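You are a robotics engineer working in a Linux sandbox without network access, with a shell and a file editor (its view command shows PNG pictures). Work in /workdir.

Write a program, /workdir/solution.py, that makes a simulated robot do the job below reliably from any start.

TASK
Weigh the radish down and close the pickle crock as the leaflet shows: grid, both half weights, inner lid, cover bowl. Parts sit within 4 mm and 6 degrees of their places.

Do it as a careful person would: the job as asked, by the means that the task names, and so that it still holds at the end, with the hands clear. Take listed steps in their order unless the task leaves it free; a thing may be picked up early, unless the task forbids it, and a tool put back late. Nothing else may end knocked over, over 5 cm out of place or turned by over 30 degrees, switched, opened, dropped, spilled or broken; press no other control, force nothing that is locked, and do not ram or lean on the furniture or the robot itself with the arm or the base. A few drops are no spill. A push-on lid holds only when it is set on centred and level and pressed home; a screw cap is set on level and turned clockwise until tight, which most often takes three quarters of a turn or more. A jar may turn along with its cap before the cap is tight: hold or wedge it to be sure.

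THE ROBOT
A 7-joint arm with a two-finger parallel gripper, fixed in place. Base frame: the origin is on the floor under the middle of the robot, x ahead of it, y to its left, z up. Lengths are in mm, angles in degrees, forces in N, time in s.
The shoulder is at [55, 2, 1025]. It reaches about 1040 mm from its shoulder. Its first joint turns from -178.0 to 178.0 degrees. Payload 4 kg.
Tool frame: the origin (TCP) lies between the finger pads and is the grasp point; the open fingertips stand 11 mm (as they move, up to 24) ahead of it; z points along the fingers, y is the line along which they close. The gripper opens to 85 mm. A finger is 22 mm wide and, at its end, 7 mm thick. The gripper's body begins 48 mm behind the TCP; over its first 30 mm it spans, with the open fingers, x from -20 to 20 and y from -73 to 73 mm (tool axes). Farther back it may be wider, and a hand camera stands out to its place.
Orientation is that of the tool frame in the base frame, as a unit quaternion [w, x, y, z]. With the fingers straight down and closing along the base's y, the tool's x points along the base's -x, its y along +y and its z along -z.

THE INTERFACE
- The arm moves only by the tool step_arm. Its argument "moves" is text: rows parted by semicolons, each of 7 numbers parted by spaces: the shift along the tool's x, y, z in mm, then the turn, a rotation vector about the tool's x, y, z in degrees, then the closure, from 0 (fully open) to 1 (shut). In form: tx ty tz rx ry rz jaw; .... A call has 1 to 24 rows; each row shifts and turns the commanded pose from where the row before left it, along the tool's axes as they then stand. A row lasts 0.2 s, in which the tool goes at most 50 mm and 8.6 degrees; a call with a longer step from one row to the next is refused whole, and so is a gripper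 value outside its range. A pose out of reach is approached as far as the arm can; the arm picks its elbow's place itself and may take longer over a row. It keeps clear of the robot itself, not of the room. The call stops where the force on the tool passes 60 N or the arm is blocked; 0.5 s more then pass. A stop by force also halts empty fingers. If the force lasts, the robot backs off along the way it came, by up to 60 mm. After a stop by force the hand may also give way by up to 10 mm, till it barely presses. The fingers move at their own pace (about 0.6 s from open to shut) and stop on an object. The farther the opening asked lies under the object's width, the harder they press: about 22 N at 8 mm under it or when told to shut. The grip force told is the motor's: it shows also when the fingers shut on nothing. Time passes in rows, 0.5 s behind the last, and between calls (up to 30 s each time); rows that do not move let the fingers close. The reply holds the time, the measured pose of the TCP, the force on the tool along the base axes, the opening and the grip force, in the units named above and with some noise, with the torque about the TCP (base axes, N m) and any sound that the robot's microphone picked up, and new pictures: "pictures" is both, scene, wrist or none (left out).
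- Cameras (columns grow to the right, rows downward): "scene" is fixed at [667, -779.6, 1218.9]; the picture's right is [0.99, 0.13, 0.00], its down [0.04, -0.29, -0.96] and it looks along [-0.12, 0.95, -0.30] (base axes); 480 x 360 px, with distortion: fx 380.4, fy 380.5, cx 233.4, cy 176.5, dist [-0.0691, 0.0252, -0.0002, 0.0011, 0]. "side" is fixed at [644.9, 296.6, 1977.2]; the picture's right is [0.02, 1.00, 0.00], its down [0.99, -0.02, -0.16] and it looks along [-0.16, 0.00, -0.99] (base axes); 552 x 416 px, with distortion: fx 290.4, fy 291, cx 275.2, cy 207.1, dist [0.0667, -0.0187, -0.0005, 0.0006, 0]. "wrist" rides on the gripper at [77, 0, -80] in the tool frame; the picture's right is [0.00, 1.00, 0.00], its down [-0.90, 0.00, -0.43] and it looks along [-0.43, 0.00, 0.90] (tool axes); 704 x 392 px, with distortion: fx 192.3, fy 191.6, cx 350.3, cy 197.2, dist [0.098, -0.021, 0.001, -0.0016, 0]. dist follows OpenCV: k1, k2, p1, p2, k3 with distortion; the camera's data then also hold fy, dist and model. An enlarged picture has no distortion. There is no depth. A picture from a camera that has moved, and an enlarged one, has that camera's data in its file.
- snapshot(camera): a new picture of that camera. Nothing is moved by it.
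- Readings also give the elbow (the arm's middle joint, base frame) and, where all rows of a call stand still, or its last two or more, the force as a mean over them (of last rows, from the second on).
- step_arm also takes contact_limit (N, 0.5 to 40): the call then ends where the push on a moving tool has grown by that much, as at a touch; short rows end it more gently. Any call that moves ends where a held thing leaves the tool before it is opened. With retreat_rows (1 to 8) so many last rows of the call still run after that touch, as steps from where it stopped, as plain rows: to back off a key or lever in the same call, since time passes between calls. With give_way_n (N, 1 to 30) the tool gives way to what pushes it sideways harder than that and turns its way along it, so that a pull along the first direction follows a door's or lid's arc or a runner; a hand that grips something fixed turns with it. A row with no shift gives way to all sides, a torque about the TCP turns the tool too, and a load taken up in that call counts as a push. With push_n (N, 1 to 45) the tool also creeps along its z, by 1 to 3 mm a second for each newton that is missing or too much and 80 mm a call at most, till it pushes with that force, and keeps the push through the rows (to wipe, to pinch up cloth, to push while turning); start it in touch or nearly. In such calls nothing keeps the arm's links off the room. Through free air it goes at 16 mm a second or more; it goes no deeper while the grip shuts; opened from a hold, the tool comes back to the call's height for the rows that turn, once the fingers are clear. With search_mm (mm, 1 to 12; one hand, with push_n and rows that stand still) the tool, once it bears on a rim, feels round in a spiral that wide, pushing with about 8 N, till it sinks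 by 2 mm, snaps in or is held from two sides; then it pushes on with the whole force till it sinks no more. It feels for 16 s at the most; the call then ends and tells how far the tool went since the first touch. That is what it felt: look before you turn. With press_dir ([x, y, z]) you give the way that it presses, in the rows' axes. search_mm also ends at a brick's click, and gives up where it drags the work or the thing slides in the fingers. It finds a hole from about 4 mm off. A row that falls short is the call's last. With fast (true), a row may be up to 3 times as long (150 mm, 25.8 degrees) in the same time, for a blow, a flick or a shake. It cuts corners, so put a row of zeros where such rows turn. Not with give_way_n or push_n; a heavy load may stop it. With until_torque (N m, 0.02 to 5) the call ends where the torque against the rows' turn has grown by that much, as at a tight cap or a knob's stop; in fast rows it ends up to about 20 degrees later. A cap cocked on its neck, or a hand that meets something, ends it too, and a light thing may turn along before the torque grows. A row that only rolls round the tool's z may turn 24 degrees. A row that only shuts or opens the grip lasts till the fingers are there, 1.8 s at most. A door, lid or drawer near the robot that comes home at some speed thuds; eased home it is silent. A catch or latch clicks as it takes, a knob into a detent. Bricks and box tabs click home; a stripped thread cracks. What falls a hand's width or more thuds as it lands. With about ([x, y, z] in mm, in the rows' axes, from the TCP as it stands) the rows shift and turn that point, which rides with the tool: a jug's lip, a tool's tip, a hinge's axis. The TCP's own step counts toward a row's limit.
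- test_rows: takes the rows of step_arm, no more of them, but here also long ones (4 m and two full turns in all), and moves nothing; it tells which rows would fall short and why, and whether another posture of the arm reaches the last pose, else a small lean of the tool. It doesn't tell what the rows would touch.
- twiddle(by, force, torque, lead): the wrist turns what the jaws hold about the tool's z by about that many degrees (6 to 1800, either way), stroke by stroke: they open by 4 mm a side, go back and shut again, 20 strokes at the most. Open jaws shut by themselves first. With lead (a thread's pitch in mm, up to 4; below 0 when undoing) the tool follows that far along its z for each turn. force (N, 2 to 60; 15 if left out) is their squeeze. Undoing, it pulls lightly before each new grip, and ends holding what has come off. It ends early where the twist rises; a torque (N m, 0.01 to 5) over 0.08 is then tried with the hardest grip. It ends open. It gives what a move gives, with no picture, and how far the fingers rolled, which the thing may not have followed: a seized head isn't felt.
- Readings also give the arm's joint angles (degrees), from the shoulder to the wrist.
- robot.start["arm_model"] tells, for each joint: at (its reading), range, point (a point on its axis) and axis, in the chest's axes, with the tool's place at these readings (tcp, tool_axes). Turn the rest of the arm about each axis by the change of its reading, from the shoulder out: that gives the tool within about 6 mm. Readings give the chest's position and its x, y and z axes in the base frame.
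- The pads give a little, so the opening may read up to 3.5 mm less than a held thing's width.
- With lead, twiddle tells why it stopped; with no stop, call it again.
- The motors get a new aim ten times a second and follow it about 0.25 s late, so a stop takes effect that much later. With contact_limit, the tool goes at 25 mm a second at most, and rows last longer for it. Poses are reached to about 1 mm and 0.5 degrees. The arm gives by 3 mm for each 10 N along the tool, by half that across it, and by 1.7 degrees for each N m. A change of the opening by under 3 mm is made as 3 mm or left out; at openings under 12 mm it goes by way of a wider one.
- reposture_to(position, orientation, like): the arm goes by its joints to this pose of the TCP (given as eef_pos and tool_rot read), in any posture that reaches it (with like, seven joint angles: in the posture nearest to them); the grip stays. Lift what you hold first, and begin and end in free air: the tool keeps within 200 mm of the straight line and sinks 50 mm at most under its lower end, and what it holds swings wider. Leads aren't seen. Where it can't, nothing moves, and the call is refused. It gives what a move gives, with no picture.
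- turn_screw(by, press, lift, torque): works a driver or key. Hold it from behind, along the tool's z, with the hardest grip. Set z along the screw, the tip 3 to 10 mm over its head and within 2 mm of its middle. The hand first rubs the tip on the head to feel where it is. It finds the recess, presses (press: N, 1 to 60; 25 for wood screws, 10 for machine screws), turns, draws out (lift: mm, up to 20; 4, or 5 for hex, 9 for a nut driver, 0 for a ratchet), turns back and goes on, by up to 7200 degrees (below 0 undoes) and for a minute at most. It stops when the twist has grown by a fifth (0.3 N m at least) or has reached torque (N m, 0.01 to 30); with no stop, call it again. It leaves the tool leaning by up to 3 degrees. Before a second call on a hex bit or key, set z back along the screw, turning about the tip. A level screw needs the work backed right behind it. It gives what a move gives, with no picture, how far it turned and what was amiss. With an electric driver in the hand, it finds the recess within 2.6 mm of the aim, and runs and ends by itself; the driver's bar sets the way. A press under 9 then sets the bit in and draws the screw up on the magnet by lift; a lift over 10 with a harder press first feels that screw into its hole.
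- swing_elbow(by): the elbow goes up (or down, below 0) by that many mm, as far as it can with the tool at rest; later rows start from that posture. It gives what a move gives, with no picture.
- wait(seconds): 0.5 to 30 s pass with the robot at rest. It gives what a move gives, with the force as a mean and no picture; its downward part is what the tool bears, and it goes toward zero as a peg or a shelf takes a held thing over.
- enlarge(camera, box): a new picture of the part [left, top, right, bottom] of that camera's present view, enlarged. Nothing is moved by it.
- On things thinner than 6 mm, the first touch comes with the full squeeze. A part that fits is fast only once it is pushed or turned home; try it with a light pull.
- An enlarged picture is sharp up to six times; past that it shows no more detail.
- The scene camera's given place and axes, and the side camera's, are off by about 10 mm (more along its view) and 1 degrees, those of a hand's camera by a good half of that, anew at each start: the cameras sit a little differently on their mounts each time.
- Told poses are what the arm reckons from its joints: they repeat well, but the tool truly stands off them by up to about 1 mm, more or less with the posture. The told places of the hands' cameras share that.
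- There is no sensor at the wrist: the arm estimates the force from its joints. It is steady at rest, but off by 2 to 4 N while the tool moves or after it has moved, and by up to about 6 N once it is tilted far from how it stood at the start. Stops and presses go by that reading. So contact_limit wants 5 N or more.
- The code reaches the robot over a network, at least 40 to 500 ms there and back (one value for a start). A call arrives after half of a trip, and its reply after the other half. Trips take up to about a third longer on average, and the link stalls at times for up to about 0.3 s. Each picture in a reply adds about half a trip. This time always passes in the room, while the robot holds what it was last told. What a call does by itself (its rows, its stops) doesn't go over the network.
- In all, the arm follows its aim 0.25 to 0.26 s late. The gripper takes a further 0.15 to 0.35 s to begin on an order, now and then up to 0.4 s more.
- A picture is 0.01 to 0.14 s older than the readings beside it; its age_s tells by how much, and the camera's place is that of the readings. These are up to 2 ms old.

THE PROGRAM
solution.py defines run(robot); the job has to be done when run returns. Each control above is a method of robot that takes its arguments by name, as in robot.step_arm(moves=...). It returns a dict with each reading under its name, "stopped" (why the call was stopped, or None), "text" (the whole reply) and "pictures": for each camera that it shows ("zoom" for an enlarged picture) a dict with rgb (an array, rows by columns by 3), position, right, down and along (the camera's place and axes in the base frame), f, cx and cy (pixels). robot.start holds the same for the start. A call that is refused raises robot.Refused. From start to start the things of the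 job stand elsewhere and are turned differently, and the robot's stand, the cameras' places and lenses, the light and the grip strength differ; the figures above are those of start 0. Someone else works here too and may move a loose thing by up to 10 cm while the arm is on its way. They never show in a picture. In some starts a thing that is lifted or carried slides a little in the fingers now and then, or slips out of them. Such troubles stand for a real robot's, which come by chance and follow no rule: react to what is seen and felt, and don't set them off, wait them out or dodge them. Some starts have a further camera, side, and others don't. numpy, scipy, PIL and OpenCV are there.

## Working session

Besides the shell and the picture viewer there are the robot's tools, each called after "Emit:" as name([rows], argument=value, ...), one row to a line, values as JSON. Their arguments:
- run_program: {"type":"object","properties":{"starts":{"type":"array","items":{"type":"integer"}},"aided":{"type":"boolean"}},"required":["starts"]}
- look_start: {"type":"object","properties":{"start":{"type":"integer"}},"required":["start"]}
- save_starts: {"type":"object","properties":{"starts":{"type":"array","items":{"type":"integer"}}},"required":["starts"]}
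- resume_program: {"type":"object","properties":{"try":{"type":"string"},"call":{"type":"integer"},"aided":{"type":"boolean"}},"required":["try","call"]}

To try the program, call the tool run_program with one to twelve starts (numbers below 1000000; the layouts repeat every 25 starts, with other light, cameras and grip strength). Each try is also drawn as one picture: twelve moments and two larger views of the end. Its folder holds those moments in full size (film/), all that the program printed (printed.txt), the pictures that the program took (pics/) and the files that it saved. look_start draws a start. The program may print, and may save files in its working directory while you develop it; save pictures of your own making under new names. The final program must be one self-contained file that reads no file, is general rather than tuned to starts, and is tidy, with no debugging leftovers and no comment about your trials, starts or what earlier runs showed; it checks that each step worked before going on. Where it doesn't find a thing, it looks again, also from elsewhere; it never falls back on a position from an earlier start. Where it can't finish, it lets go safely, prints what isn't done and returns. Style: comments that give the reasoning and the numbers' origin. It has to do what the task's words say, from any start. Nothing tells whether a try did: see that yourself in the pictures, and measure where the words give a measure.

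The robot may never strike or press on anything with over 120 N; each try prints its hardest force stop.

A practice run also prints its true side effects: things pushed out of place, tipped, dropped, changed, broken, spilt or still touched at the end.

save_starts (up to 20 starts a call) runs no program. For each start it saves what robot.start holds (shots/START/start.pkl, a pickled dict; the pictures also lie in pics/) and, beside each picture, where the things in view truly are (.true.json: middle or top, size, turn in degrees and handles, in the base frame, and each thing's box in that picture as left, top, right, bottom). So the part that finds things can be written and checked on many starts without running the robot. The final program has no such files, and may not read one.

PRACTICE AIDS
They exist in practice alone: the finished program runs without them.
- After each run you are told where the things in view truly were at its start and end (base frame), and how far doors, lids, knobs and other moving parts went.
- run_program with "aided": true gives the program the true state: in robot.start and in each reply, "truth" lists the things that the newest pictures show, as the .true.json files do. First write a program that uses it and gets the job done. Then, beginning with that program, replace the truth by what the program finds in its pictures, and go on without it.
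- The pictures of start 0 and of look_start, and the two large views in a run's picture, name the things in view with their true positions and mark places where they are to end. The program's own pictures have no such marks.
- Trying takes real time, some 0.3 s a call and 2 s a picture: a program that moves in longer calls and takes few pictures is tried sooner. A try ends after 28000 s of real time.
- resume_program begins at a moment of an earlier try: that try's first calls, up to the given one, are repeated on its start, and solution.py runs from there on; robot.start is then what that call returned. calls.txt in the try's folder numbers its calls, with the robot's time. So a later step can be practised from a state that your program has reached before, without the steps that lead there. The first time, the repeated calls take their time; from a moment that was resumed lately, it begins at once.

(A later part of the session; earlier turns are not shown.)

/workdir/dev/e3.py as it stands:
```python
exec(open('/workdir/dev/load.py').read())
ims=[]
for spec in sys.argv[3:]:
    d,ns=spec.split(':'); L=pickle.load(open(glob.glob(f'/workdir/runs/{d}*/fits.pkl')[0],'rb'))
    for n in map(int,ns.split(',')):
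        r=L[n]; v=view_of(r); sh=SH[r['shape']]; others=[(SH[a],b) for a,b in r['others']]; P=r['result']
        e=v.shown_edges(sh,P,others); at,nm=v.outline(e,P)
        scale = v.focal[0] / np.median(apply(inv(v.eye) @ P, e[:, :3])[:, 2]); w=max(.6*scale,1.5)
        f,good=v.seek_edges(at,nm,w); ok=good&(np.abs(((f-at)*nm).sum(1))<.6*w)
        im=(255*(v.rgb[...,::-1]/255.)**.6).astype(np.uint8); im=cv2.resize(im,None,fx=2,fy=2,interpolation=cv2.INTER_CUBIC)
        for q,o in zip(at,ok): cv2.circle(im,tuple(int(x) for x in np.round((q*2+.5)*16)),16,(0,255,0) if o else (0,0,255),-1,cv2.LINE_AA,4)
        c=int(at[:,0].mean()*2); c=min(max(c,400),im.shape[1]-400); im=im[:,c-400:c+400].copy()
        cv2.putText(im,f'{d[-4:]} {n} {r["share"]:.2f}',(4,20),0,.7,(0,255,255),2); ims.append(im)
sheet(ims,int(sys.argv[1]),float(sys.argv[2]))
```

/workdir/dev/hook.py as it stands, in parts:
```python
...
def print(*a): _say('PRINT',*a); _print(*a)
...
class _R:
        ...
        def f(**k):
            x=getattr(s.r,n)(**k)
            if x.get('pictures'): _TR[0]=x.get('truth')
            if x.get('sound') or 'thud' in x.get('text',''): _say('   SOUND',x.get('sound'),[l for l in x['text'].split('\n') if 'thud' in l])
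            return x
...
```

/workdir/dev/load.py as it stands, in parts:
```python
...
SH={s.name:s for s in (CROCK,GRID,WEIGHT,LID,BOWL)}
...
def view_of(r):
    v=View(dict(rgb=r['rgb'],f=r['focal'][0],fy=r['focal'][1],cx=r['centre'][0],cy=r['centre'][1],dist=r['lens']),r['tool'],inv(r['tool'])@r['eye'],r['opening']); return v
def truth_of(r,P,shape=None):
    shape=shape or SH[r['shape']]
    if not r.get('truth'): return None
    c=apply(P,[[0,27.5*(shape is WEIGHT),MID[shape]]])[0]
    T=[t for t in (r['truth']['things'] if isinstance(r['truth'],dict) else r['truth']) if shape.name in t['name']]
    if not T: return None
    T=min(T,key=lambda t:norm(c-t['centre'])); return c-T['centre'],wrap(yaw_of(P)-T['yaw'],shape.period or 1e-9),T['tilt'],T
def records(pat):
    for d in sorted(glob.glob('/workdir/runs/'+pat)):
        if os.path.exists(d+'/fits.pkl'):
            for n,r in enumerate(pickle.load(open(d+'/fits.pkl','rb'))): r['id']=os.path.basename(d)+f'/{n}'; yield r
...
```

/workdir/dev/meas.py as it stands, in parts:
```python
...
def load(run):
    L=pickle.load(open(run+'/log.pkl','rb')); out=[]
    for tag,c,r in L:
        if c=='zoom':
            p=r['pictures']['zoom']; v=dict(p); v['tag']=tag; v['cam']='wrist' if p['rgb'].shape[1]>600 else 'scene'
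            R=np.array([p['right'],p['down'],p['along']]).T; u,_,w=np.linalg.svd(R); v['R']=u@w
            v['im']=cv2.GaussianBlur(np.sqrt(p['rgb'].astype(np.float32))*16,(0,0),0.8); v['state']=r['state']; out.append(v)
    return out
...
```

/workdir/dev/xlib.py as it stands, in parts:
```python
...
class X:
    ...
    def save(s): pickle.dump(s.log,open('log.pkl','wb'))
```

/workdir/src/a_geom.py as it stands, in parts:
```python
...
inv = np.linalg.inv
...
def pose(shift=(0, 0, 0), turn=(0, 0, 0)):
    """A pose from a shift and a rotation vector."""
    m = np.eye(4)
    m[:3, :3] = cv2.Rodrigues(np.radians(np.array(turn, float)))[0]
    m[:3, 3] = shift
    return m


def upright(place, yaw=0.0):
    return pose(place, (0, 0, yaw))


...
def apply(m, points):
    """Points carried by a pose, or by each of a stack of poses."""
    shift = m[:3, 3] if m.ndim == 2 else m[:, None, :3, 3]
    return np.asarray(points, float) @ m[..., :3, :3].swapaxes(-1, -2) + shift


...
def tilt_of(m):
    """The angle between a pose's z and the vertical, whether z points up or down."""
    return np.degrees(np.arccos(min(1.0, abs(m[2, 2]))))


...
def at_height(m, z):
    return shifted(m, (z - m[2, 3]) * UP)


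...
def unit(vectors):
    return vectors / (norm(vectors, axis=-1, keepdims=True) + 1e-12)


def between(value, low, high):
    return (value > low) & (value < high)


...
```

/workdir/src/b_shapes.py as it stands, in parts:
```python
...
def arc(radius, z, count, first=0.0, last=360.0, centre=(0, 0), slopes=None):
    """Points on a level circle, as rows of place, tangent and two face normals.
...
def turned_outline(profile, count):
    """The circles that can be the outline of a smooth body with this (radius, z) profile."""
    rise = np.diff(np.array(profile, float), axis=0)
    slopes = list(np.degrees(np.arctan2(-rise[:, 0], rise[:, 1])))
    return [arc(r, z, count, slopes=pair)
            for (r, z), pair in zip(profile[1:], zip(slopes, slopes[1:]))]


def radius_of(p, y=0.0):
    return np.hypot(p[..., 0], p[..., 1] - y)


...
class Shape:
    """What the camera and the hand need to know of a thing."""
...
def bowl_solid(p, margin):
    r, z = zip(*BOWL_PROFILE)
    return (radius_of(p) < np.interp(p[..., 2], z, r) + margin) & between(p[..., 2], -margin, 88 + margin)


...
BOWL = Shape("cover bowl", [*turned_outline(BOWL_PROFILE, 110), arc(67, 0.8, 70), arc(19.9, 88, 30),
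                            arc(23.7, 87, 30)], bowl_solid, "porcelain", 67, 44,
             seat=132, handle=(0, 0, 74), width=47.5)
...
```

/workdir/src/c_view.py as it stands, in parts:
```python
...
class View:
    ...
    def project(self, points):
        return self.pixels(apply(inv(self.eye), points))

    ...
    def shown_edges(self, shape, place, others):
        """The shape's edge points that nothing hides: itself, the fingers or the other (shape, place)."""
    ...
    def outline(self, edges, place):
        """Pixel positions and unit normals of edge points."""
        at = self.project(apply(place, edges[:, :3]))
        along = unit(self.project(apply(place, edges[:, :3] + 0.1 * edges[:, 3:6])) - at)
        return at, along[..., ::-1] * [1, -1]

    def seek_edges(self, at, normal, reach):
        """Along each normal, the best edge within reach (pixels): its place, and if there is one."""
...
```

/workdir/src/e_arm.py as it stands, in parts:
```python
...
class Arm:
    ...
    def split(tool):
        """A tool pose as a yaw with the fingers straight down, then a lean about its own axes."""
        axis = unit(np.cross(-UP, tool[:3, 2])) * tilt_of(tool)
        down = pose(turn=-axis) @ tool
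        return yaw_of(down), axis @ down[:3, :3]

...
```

View /workdir/tmp/m.png

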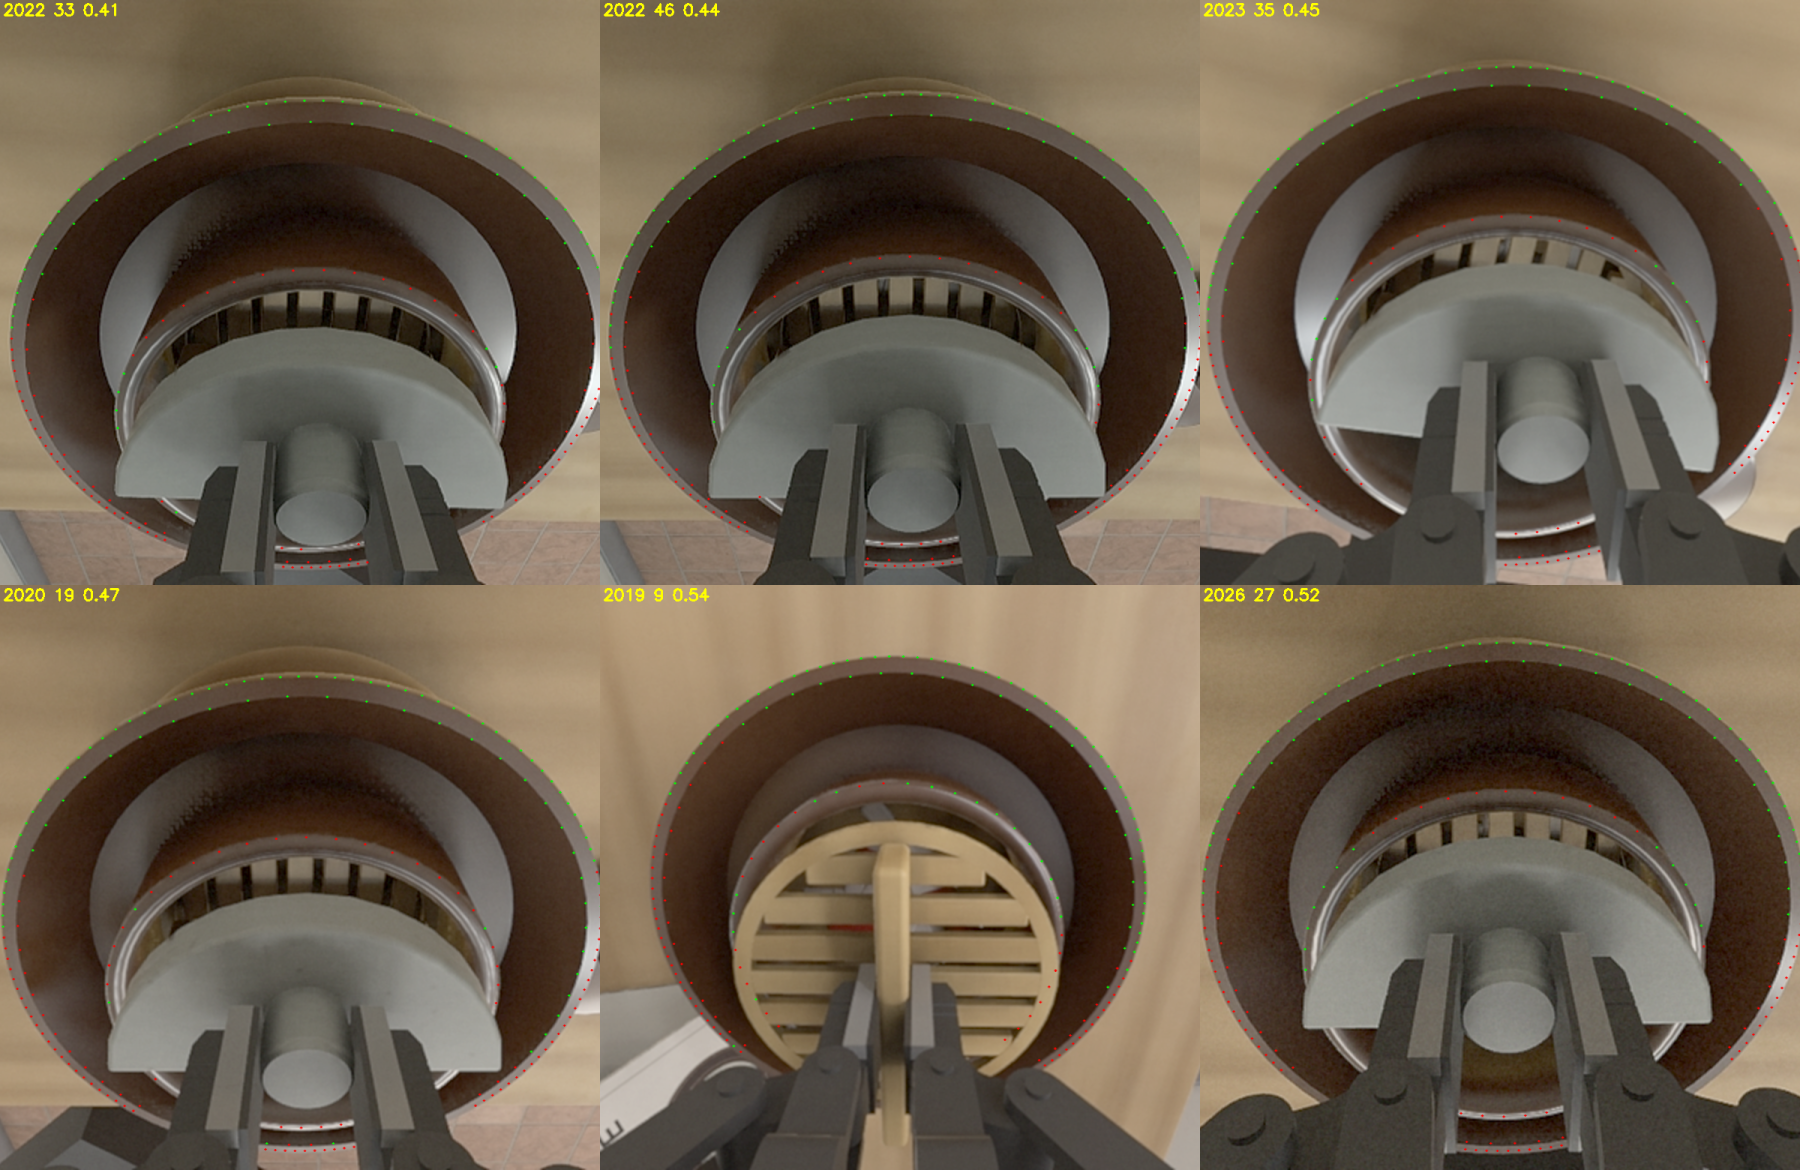

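```bash
cd /workdir && cat > dev/e5.py <<'EOF'
# residuals of the crock's circles, by kind of view
exec(open('/workdir/dev/load.py').read())
R=[r for r in records('01[5-9]*') if r['shape']=='crock' and not r.get('kind') and r['share']>.4]
print(len(R))
rows=[]
for r in R[::2]:
    v=view_of(r); others=[(SH[a],b) for a,b in r['others']]
    P=at_height(r['result'],740.)
    h=v.eye[2,3]-740
    def placing(x): return P@pose((x[0],x[1],x[2]))
    sh=Shape('c',[arc(92,154,140),arc(87.6,154,140)],crock_solid)
    e=v.shown_edges(sh,P,others); rad=radius_of(e[:,:3]); x=np.zeros(5)
    sc=v.focal[0]/np.median(apply(inv(v.eye)@P,e[:,:3])[:,2])
    def pts(x):
        p=e[:,:3].copy(); k=np.where(rad>90,(92+x[3])/92,(87.6+x[4])/87.6); p[:,:2]*=k[:,None]; return np.c_[p,e[:,3:]]
    for reach in (1.8,1.2,.8):
        at,n=v.outline(pts(x),placing(x)); f,g=v.seek_edges(at,n,max(1.5,reach*sc))
        fun=lambda x: np.r_[(((v.project(apply(placing(x),pts(x)[:,:3]))-f)*n).sum(1)/sc)[g],0.02*x[2]]
        x=least_squares(fun,x,loss='cauchy',f_scale=.25).x
    m=fun(x)[:-1]
    rows.append([h,tilt_of(v.tool),*x[2:],(np.abs(m)<.35).sum()/len(e),r['result'][2,3]-740,int(r['id'].split('start')[1][:4])])
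rows=np.array(rows); np.save('tmp/rows.npy',rows)
for lo,hi in ((0,300),(300,330),(330,360),(360,500)):
    m=between(rows[:,0],lo,hi); print(lo,hi,m.sum(),np.median(rows[m],0).round(2),rows[m].std(0).round(2))
for s in np.unique(rows[:,-1]):
    m=(rows[:,-1]==s); a=m&(rows[:,0]<330); b=m&(rows[:,0]>360); print(int(s),np.median(rows[a],0).round(2)[2:-1],np.median(rows[b],0).round(2)[2:-1])
EOF
time python3 dev/e5.py
```

```text
434
0 300 39 [ 294.73    0.48   -0.      0.29    0.51    0.99   -0.16 2016.  ] [6.27 3.93 0.01 0.29 0.29 0.04 0.36 7.46]
300 330 64 [ 315.85    0.34   -0.      0.05    0.36    1.     -0.41 2014.  ] [7.44 1.69 0.   0.23 0.22 0.06 0.34 7.12]
330 360 14 [ 340.87    0.22    0.     -0.04    0.28    1.     -0.45 2016.  ] [12.32  0.15  0.    0.18  0.17  0.01  0.22  6.63]
360 500 100 [ 377.27    0.2     0.     -0.22    0.1     1.     -0.33 2016.  ] [8.19 2.92 0.01 0.16 0.17 0.01 0.33 7.02]
2002 [-0.   -0.15  0.18  0.96 -0.44] [ 0.   -0.38 -0.07  0.99 -0.44]
2004 [-0.    0.05  0.29  1.   -0.64] [-0.   -0.32 -0.05  0.99 -0.64]
2006 [ 0.    0.18  0.46  0.96 -0.04] [ 0.   -0.12  0.18  1.   -0.04]
2007 [-0.    0.13  0.42  1.    0.07] [-0.   -0.24  0.15  1.    0.07]
2009 [-0.    0.05  0.35  1.   -0.53] [ 0.   -0.31  0.02  1.   -0.55]
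2010 [-0.   -0.06  0.17  0.97 -0.64] [ 0.   -0.32 -0.01  1.   -0.64]
2011 [-0.    0.32  0.51  0.99 -0.16] [-0.   -0.17  0.14  0.99 -0.16]
2012 [-0.    0.29  0.55  0.94  0.01] [ 0.   -0.12  0.23  1.    0.01]
2013 [-0.    0.04  0.32  0.99 -0.53] [-0.   -0.37 -0.07  1.   -0.53]
2015 [ 0.    0.11  0.39  0.98 -0.12] [ 0.   -0.19  0.12  0.99 -0.12]
2016 [-0.   -0.63 -0.29  0.96 -1.35] [-0.   -0.69 -0.35  1.   -1.35]
2017 [ 0.    0.2   0.5   0.97 -0.46] [ 0.   -0.15  0.15  1.   -0.46]
2018 [-0.   -0.24  0.07  1.   -0.81] [ 0.01 -0.46 -0.13  0.99 -0.81]
2019 [-0.    0.03  0.38  0.98 -0.58] [ 0.   -0.29  0.04  1.   -0.58]
2020 [-0.    0.21  0.48  0.99 -0.07] [-0.   -0.24  0.07  0.99 -0.07]
2021 [ 0.    0.2   0.51  1.   -0.38] [ 0.   -0.3   0.04  1.   -0.38]
2022 [-0.    0.56  0.82  1.   -0.09] [-0.   -0.15  0.18  1.   -0.09]
2023 [-0.    0.48  0.71  1.    0.09] [ 0.   -0.05  0.25  1.    0.09]
2024 [-0.    0.01  0.29  0.98 -0.66] [ 0.   -0.32 -0.01  0.99 -0.66]
2025 [-0.    0.12  0.44  1.   -0.33] [ 0.   -0.22  0.14  1.   -0.33]
2026 [ 0.    0.26  0.55  1.   -0.17] [ 0.   -0.17  0.15  1.   -0.17]
real	0m9.038s
user	0m7.814s
sys	0m0.986s
```

```bash
cd /workdir && cat > dev/e6.py <<'EOF'
# bundle: the crock's rim circles, with one place per run
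exec(open('/workdir/dev/load.py').read())
R=[r for r in records('01[5-9]*') if r['shape']=='crock' and not r.get('kind') and r['share']>.4][::2]
runs=sorted({r['id'].split('/')[0] for r in R}); ri=[runs.index(r['id'].split('/')[0]) for r in R]
V=[view_of(r) for r in R]
P0=[np.median([r['result'][:3,3] for r,k in zip(R,ri) if k==i],0) for i in range(len(runs))]
sh=Shape('c',[arc(92,154,100),arc(87.6,154,100)],crock_solid)
E=[v.shown_edges(sh,at_height(r['result'],740),[(SH[a],b) for a,b in r['others']]) for v,r in zip(V,R)]
def pts(q,e,c):
    out=radius_of(e[:,:3])>90; p=e.copy(); p[:,:2]=unit(e[:,:2])*np.where(out,q[0],q[2])[:,None]; p[:,2]=np.where(out,q[1],q[3]); p[:,:3]+=c; return p
q=np.array([91.2,155.5,87.1,155.5]); X=np.zeros((len(runs),3)); D=np.zeros((len(R),2))
I=np.eye(4)
def cen(i,X,D): return np.r_[P0[ri[i]][:2],740]+X[ri[i]]+np.r_[D[i],0]
from scipy.sparse import lil_matrix
for reach in (2,1.3,.8):
    obs=[]
    for i,v in enumerate(V):
        e=pts(q,E[i],cen(i,X,D)); at,n=v.outline(e,I); sc=v.focal[0]/np.median(apply(inv(v.eye),e[:,:3])[:,2]); f,g=v.seek_edges(at,n,max(1.5,reach*sc)); obs.append((f[g],n[g],E[i][g],sc))
    def un(x): return x[:4],x[4:4+X.size].reshape(X.shape),x[4+X.size:].reshape(D.shape)
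    def fun(x):
        q,X,D=un(x); o=[((v.project(pts(q,e,cen(i,X,D))[:,:3])-f)*n).sum(1)/sc/.4 for i,(v,(f,n,e,sc)) in enumerate(zip(V,obs))]
        o=np.concatenate(o); o=np.sign(o)*np.sqrt(np.log1p(o*o))
        return np.r_[o,X[:,2]/.4,D.ravel()/.4]
    x=np.r_[q,X.ravel(),D.ravel()]; S=lil_matrix((len(fun(x)),len(x))); k=0
    for i,o in enumerate(obs):
        n=len(o[0]); S[k:k+n,:4]=1; S[k:k+n,4+3*ri[i]:7+3*ri[i]]=1; S[k:k+n,4+X.size+2*i:6+X.size+2*i]=1; k+=n
    for i in range(len(runs)): S[k,6+3*i]=1; k+=1
    for i in range(D.size): S[k,4+X.size+i]=1; k+=1
    q,X,D=un(least_squares(fun,x,jac_sparsity=S,max_nfev=25).x); print(q.round(2),X[:,2].std().round(2),D.std(0).round(2))
for i,run in enumerate(runs):
    r=[r for r,k in zip(R,ri) if k==i][-1]; t=truth_of(r,upright(np.r_[P0[i][:2],740]+X[i]))
    print(run,X[i].round(2),t and t[0].round(1))
EOF
time python3 dev/e6.py
```

```text
[ 90.93 155.98  86.96 155.71] 0.3 [0.36 0.3 ]
[ 90.95 155.94  86.98 155.67] 0.3 [0.36 0.3 ]
[ 90.95 155.94  86.98 155.66] 0.3 [0.36 0.3 ]
015_start2002 [ 0.34 -0.04 -0.3 ] [ 2.  -0.2 -0.3]
015_start2004 [ 0.06 -0.55  0.09] [-0.3 -0.5  0.1]
015_start2006 [ 0.18 -0.04  0.08] [1.6 1.  0.1]
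015_start2009 [ 0.37 -0.08 -0.03] [-0.5  0.8 -0. ]
015_start2010 [-0.4   0.39 -0.26] [-0.7  0.1 -0.3]
015_start2011 [ 0.34 -0.07  0.32] [0.4 0.7 0.3]
015_start2012 [-0.08 -0.7   0.28] [ 0.7 -1.4  0.3]
016_start2004 [ 0.26 -0.19 -0.22] [ 0.5 -0.1 -0.2]
017_start2002 [ 0.59  0.31 -0.3 ] [ 1.2 -0.1 -0.3]
017_start2006 [ 0.05 -0.06  0.12] [1.2 0.3 0.1]
017_start2007 [ 0.11 -0.11  0.11] [0.4 0.2 0.1]
017_start2009 [ 0.1   0.02 -0.04] [-0.8  1.1 -0. ]
017_start2010 [ 0.13  0.23 -0.22] [-0.   0.6 -0.2]
017_start2011 [0.43 0.31 0.22] [0.3 0.8 0.2]
017_start2012 [ 0.43 -0.2   0.36] [ 1.  -0.2  0.4]
017_start2013 [ 0.31  0.32 -0.15] [-0.1  0.3 -0.1]
018_start2009 [ 0.34 -0.03 -0.01] None
019_start2015 [0.17 0.21 0.08] None
019_start2016 [ 0.16  0.3  -1.05] None
019_start2017 [0.34 0.06 0.24] None
019_start2018 [ 0.23  0.35 -0.47] None
019_start2019 [0.32 0.16 0.  ] None
019_start2020 [0.37 0.33 0.09] None
019_start2021 [ 0.43 -0.21 -0.01] None
019_start2022 [0.35 0.34 0.3 ] None
019_start2023 [0.52 0.15 0.56] None
019_start2024 [ 0.21  0.22 -0.16] None
019_start2025 [0.34 0.09 0.09] None
019_start2026 [0.48 0.   0.29] None
real	0m17.259s
user	0m21.169s
sys	0m2.068s
```

```bash
cd /workdir && cat > dev/e7.py <<'EOF'
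# refinement of circles (r,z) of a part from views on the table at two distances, and in the hand
exec(open('/workdir/dev/load.py').read())
name=sys.argv[1]; shape=SH[name]; C=np.array(eval(sys.argv[2]),float)
R=[r for r in records('01[5-9]*') if r['shape']==name and not r.get('kind') and r['share']>.5 and (r['pivot'] is not None or r['result'][2,3]<745)]
V=[view_of(r) for r in R]; hand=[r['pivot'] is not None for r in R]; print(len(R),sum(hand))
P0=[r['result'] if h else at_height(r['result'],740) for r,h in zip(R,hand)]
E=[];G=[]
for v,r,P in zip(V,R,P0):
    es=[v.shown_edges(Shape('c',[arc(a,z,60)],shape.solid),P,[(SH[a],b) for a,b in r['others']]) for a,z in C]
    E.append(np.vstack(es)); G.append(np.concatenate([[k]*len(e) for k,e in enumerate(es)]).astype(int))
def pts(q,e,g):
    p=e.copy(); p[:,:2]=unit(e[:,:2])*q[g,:1]; p[:,2]=q[g,1]; return p
q=C.copy(); X=np.zeros((len(R),3)); nq=q.size
for reach in (2,1.3,.8,.8):
    obs=[]
    for i,v in enumerate(V):
        P=P0[i]@pose(X[i]); e=pts(q,E[i],G[i]); at,n=v.outline(e,P); sc=v.focal[0]/np.median(apply(inv(v.eye)@P,e[:,:3])[:,2]); f,g=v.seek_edges(at,n,max(1.5,reach*sc)); obs.append((f[g],n[g],E[i][g],G[i][g],sc))
    def one(q,i,x):
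        f,n,e,g,sc=obs[i]; m=((V[i].project(apply(P0[i]@pose(x),pts(q,e,g)[:,:3]))-f)*n).sum(1)/sc/.3
        return np.r_[m,x[2]/(3 if hand[i] else .15)]
    for k in range(3):
        H=np.zeros((nq,nq)); g=np.zeros(nq); keep=[]
        for i in range(len(R)):
            r0=one(q,i,X[i]); w=1/(1+r0**2); w[-1:]=1
            Jq=np.array([(one(q+.01*d.reshape(q.shape),i,X[i])-r0)/.01 for d in np.eye(nq)]).T; Jx=np.array([(one(q,i,X[i]+.01*d)-r0)/.01 for d in np.eye(3)]).T
            A=inv(Jx.T@(w[:,None]*Jx)+.01*np.eye(3)); B=Jx.T@(w[:,None]*Jq); b=Jx.T@(w*r0)
            H+=Jq.T@(w[:,None]*Jq)-B.T@A@B; g+=Jq.T@(w*r0)-B.T@A@b; keep.append((A,B,b))
        dq=-np.linalg.solve(H+np.eye(nq),g); q=q+dq.reshape(q.shape)
        for i,(A,B,b) in enumerate(keep): X[i]-=A@(b+B@dq)
    print(q.round(2).tolist(),'inliers',[[round(sum((np.abs(one(q,i,X[i])[:-1][obs[i][3]==k])<1.2).sum() for i in range(len(R)) if hand[i]==h)/max(1,sum((G[i]==k).sum() for i in range(len(R)) if hand[i]==h)),2) for k in range(len(C))] for h in (0,1)])
ys=np.array([apply(inv(V[i].tool)@P0[i]@pose(X[i]),[np.array(shape.handle)+[0,0,8]])[0] for i in range(len(R)) if hand[i]]); print('handle in tool',np.median(ys,0).round(2),ys.std(0).round(2))
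EOF
python3 dev/e7.py 'inner lid' '[(58,10.3),(10,30),(12,27.8)]' &
python3 dev/e7.py grid '[(50.5,5),(45.5,5)]' > tmp/g.txt; wait; cat tmp/g.txt; python3 dev/e3.py 3 0.75 $(grep -H "fit.*cover bowl \[.* 9[0-9][0-9]\.[0-9] *\]" runs/019_start202[0-1]/dev.txt runs/019_start2025/dev.txt | sed -E 's#runs/(019_start[0-9]+)/dev.txt: +fit([0-9]+).*#\1:\2#' | head -6)
```

```text
82 40
[[57.83, 10.93], [10.05, 30.43], [11.94, 28.16]] inliers [[0.89, 0.85, 0.91], [0.81, 0.95, 0.78]]
[[57.82, 11.01], [10.04, 30.51], [11.94, 28.25]] inliers [[0.9, 0.87, 0.93], [0.84, 0.95, 0.78]]
[[57.81, 11.02], [10.04, 30.49], [11.95, 28.29]] inliers [[0.92, 0.89, 0.94], [0.85, 0.96, 0.83]]
[[57.81, 11.03], [10.04, 30.49], [11.95, 28.31]] inliers [[0.92, 0.9, 0.94], [0.85, 0.96, 0.83]]
handle in tool [ 0.66 -0.04 15.75] [0.57 0.06 1.02]
122 60
[[50.45, 5.52], [45.17, 5.84]] inliers [[0.99, 0.83], [0.74, 0.81]]
[[50.45, 5.51], [45.16, 5.85]] inliers [[0.99, 0.84], [0.74, 0.84]]
[[50.45, 5.51], [45.17, 5.83]] inliers [[0.99, 0.85], [0.75, 0.84]]
[[50.45, 5.51], [45.17, 5.83]] inliers [[0.99, 0.85], [0.75, 0.84]]
handle in tool [ 0.66 -0.06 16.03] [0.62 0.08 2.89]
```

View /workdir/tmp/m.png

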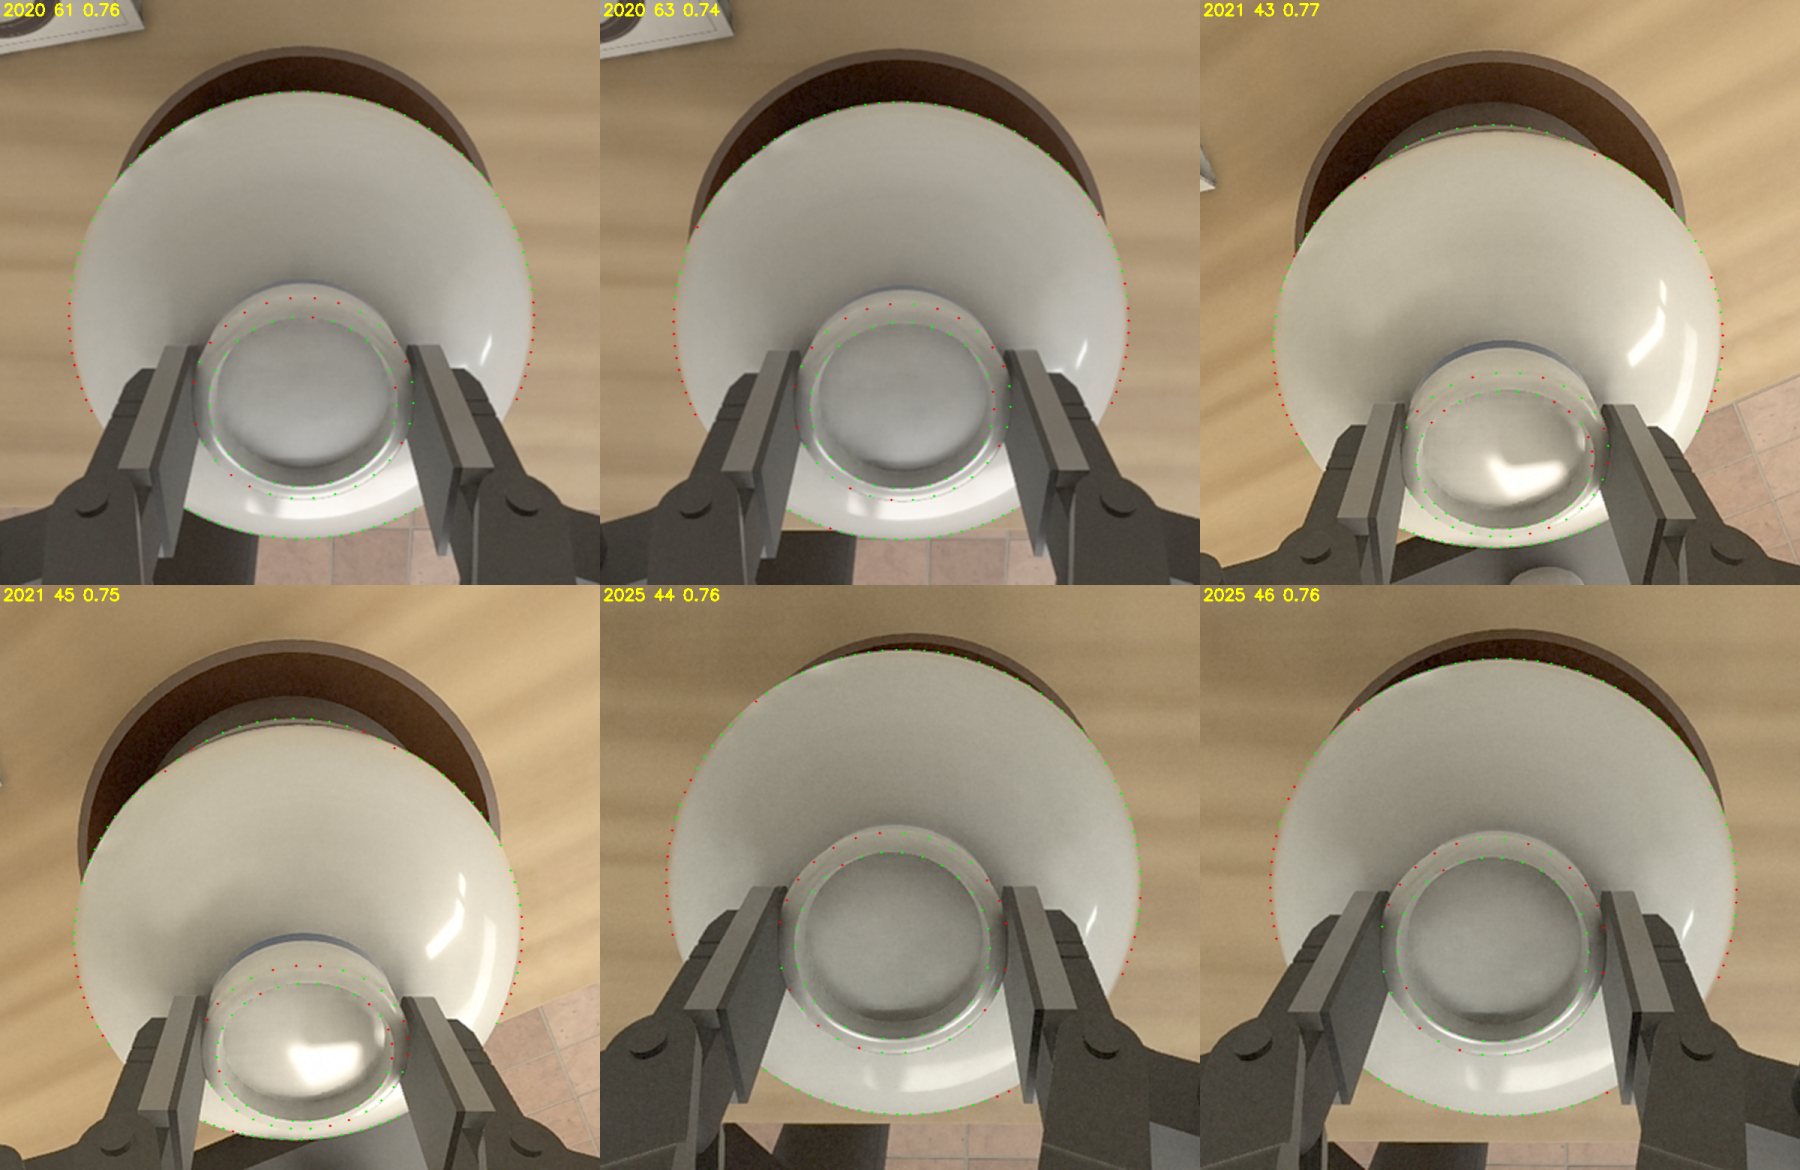

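```bash
cd /workdir && cat > dev/e8.py <<'EOF'
# refinement of the bowl's profile
exec(open('/workdir/dev/load.py').read())
shape=BOWL; name=shape.name
R=[r for r in records('01[5-9]*') if r['shape']==name and not r.get('kind') and r['share']>.5 and (r['pivot'] is not None or r['result'][2,3]<745)]
V=[view_of(r) for r in R]; hand=[r['pivot'] is not None for r in R]; print(len(R),sum(hand))
P0=[r['result'] if h else at_height(r['result'],740) for r,h in zip(R,hand)]
q=np.array(eval(sys.argv[1]),float); NP=len(q)-2
def make(q):
    prof=[(q[0,0]-1,-1),*map(tuple,q[:NP]),(42,70),(22,74)]
    cs=turned_outline(prof,80)[:NP]+[arc(*q[NP],30),arc(*q[NP+1],30)]
    e=np.vstack(cs); g=np.concatenate([[k]*len(c) for k,c in enumerate(cs)])
    def solid(p,m): return bowl_solid(p,m-1.5)
    return Shape('b',[np.c_[e]],solid),g
def pts(q,e,g):
    p=e.copy(); p[:,:2]=unit(e[:,:2])*q[g,:1]; p[:,2]=q[g,1]; return p
X=np.zeros((len(R),3)); nq=q.size
for reach in (2.5,2,1.3,.8,.8):
    obs=[]; sh,g0=make(q); G=[]
    for i,v in enumerate(V):
        P=P0[i]@pose(X[i]); e=v.shown_edges(sh,P,[(SH[a],b) for a,b in R[i]['others']]); gi=np.array([np.abs(q[:,1]-z).argmin() if z<80 else NP+np.abs(q[NP:,0]-r).argmin() for r,z in zip(radius_of(e),e[:,2])]); G.append(gi)
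        at,n=v.outline(e,P); sc=v.focal[0]/np.median(apply(inv(v.eye)@P,e[:,:3])[:,2]); f,g=v.seek_edges(at,n,max(1.5,reach*sc)); obs.append((f[g],n[g],e[g],gi[g],sc))
    def one(q,i,x):
        f,n,e,g,sc=obs[i]; m=((V[i].project(apply(P0[i]@pose(x),pts(q,e,g)[:,:3]))-f)*n).sum(1)/sc/.3
        return np.r_[m,x[2]/(3 if hand[i] else .15)]
    for k in range(3):
        H=np.zeros((nq,nq)); g=np.zeros(nq); keep=[]
        for i in range(len(R)):
            r0=one(q,i,X[i]); w=1/(1+r0**2); w[-1:]=1
            Jq=np.array([(one(q+.01*d.reshape(q.shape),i,X[i])-r0)/.01 for d in np.eye(nq)]).T; Jx=np.array([(one(q,i,X[i]+.01*d)-r0)/.01 for d in np.eye(3)]).T
            A=inv(Jx.T@(w[:,None]*Jx)+.01*np.eye(3)); B=Jx.T@(w[:,None]*Jq); b=Jx.T@(w*r0)
            H+=Jq.T@(w[:,None]*Jq)-B.T@A@B; g+=Jq.T@(w*r0)-B.T@A@b; keep.append((A,B,b))
        H[1,1]+=1e6
        dq=-np.linalg.solve(H+np.eye(nq)*5,g); q=q+dq.reshape(q.shape)
        for i,(A,B,b) in enumerate(keep): X[i]-=A@(b+B@dq)
    print(q.round(2).tolist(),'\n   inliers',[[(int(sum((np.abs(one(q,i,X[i])[:-1][obs[i][3]==k])<1.2).sum() for i in range(len(R)) if hand[i]==h)),int(sum((G[i]==k).sum() for i in range(len(R)) if hand[i]==h))) for k in range(len(q))] for h in (0,1)])
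ys=np.array([apply(inv(V[i].tool)@P0[i]@pose(X[i]),[np.array(shape.handle)+[0,0,8]])[0] for i in range(len(R)) if hand[i]]); print('handle in tool',np.median(ys,0).round(2),ys.std(0).round(2))
EOF
python3 dev/e8.py '[(66,1),(66,44),(64.5,52.5),(57,62),(19.9,88),(23.7,87)]'; python3 dev/e3.py 3 0.75 019_start2021:40,41,42 019_start2020:58,59,60
```

```text
93 44
[[65.82, 1.0], [66.83, 41.44], [65.38, 50.29], [57.52, 61.84], [19.88, 88.22], [23.63, 87.36]] 
   inliers [[(73, 259), (1130, 1164), (2017, 2244), (215, 215), (1166, 1470), (1081, 1470)], [(60, 456), (517, 525), (802, 1225), (491, 649), (985, 1320), (407, 1235)]]
[[65.46, 1.0], [66.91, 39.92], [65.61, 49.55], [57.69, 61.88], [19.87, 88.45], [23.61, 87.66]] 
   inliers [[(81, 175), (1073, 1098), (2178, 2206), (405, 405), (1212, 1470), (1090, 1470)], [(64, 352), (572, 573), (934, 1157), (569, 717), (1001, 1320), (513, 1257)]]
[[65.0, 1.0], [66.96, 39.07], [65.68, 49.27], [57.89, 61.64], [19.88, 88.4], [23.61, 87.69]] 
   inliers [[(71, 112), (853, 867), (2419, 2427), (483, 483), (1240, 1470), (1088, 1470)], [(133, 279), (562, 568), (1006, 1185), (600, 754), (1038, 1320), (606, 1262)]]
[[64.74, 1.0], [66.91, 39.51], [65.69, 49.2], [57.98, 61.54], [19.89, 88.39], [23.61, 87.71]] 
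   inliers [[(47, 65), (763, 775), (2530, 2536), (514, 514), (1249, 1470), (1093, 1470)], [(147, 187), (614, 625), (1030, 1198), (627, 777), (1038, 1320), (669, 1263)]]
[[64.56, 1.0], [66.89, 39.67], [65.69, 49.19], [58.01, 61.54], [19.89, 88.42], [23.61, 87.76]] 
   inliers [[(35, 45), (797, 811), (2502, 2504), (529, 529), (1244, 1470), (1094, 1470)], [(120, 164), (640, 651), (1028, 1188), (640, 788), (1045, 1320), (668, 1262)]]
handle in tool [ 0.45 -0.12 13.87] [0.67 0.13 2.59]
```

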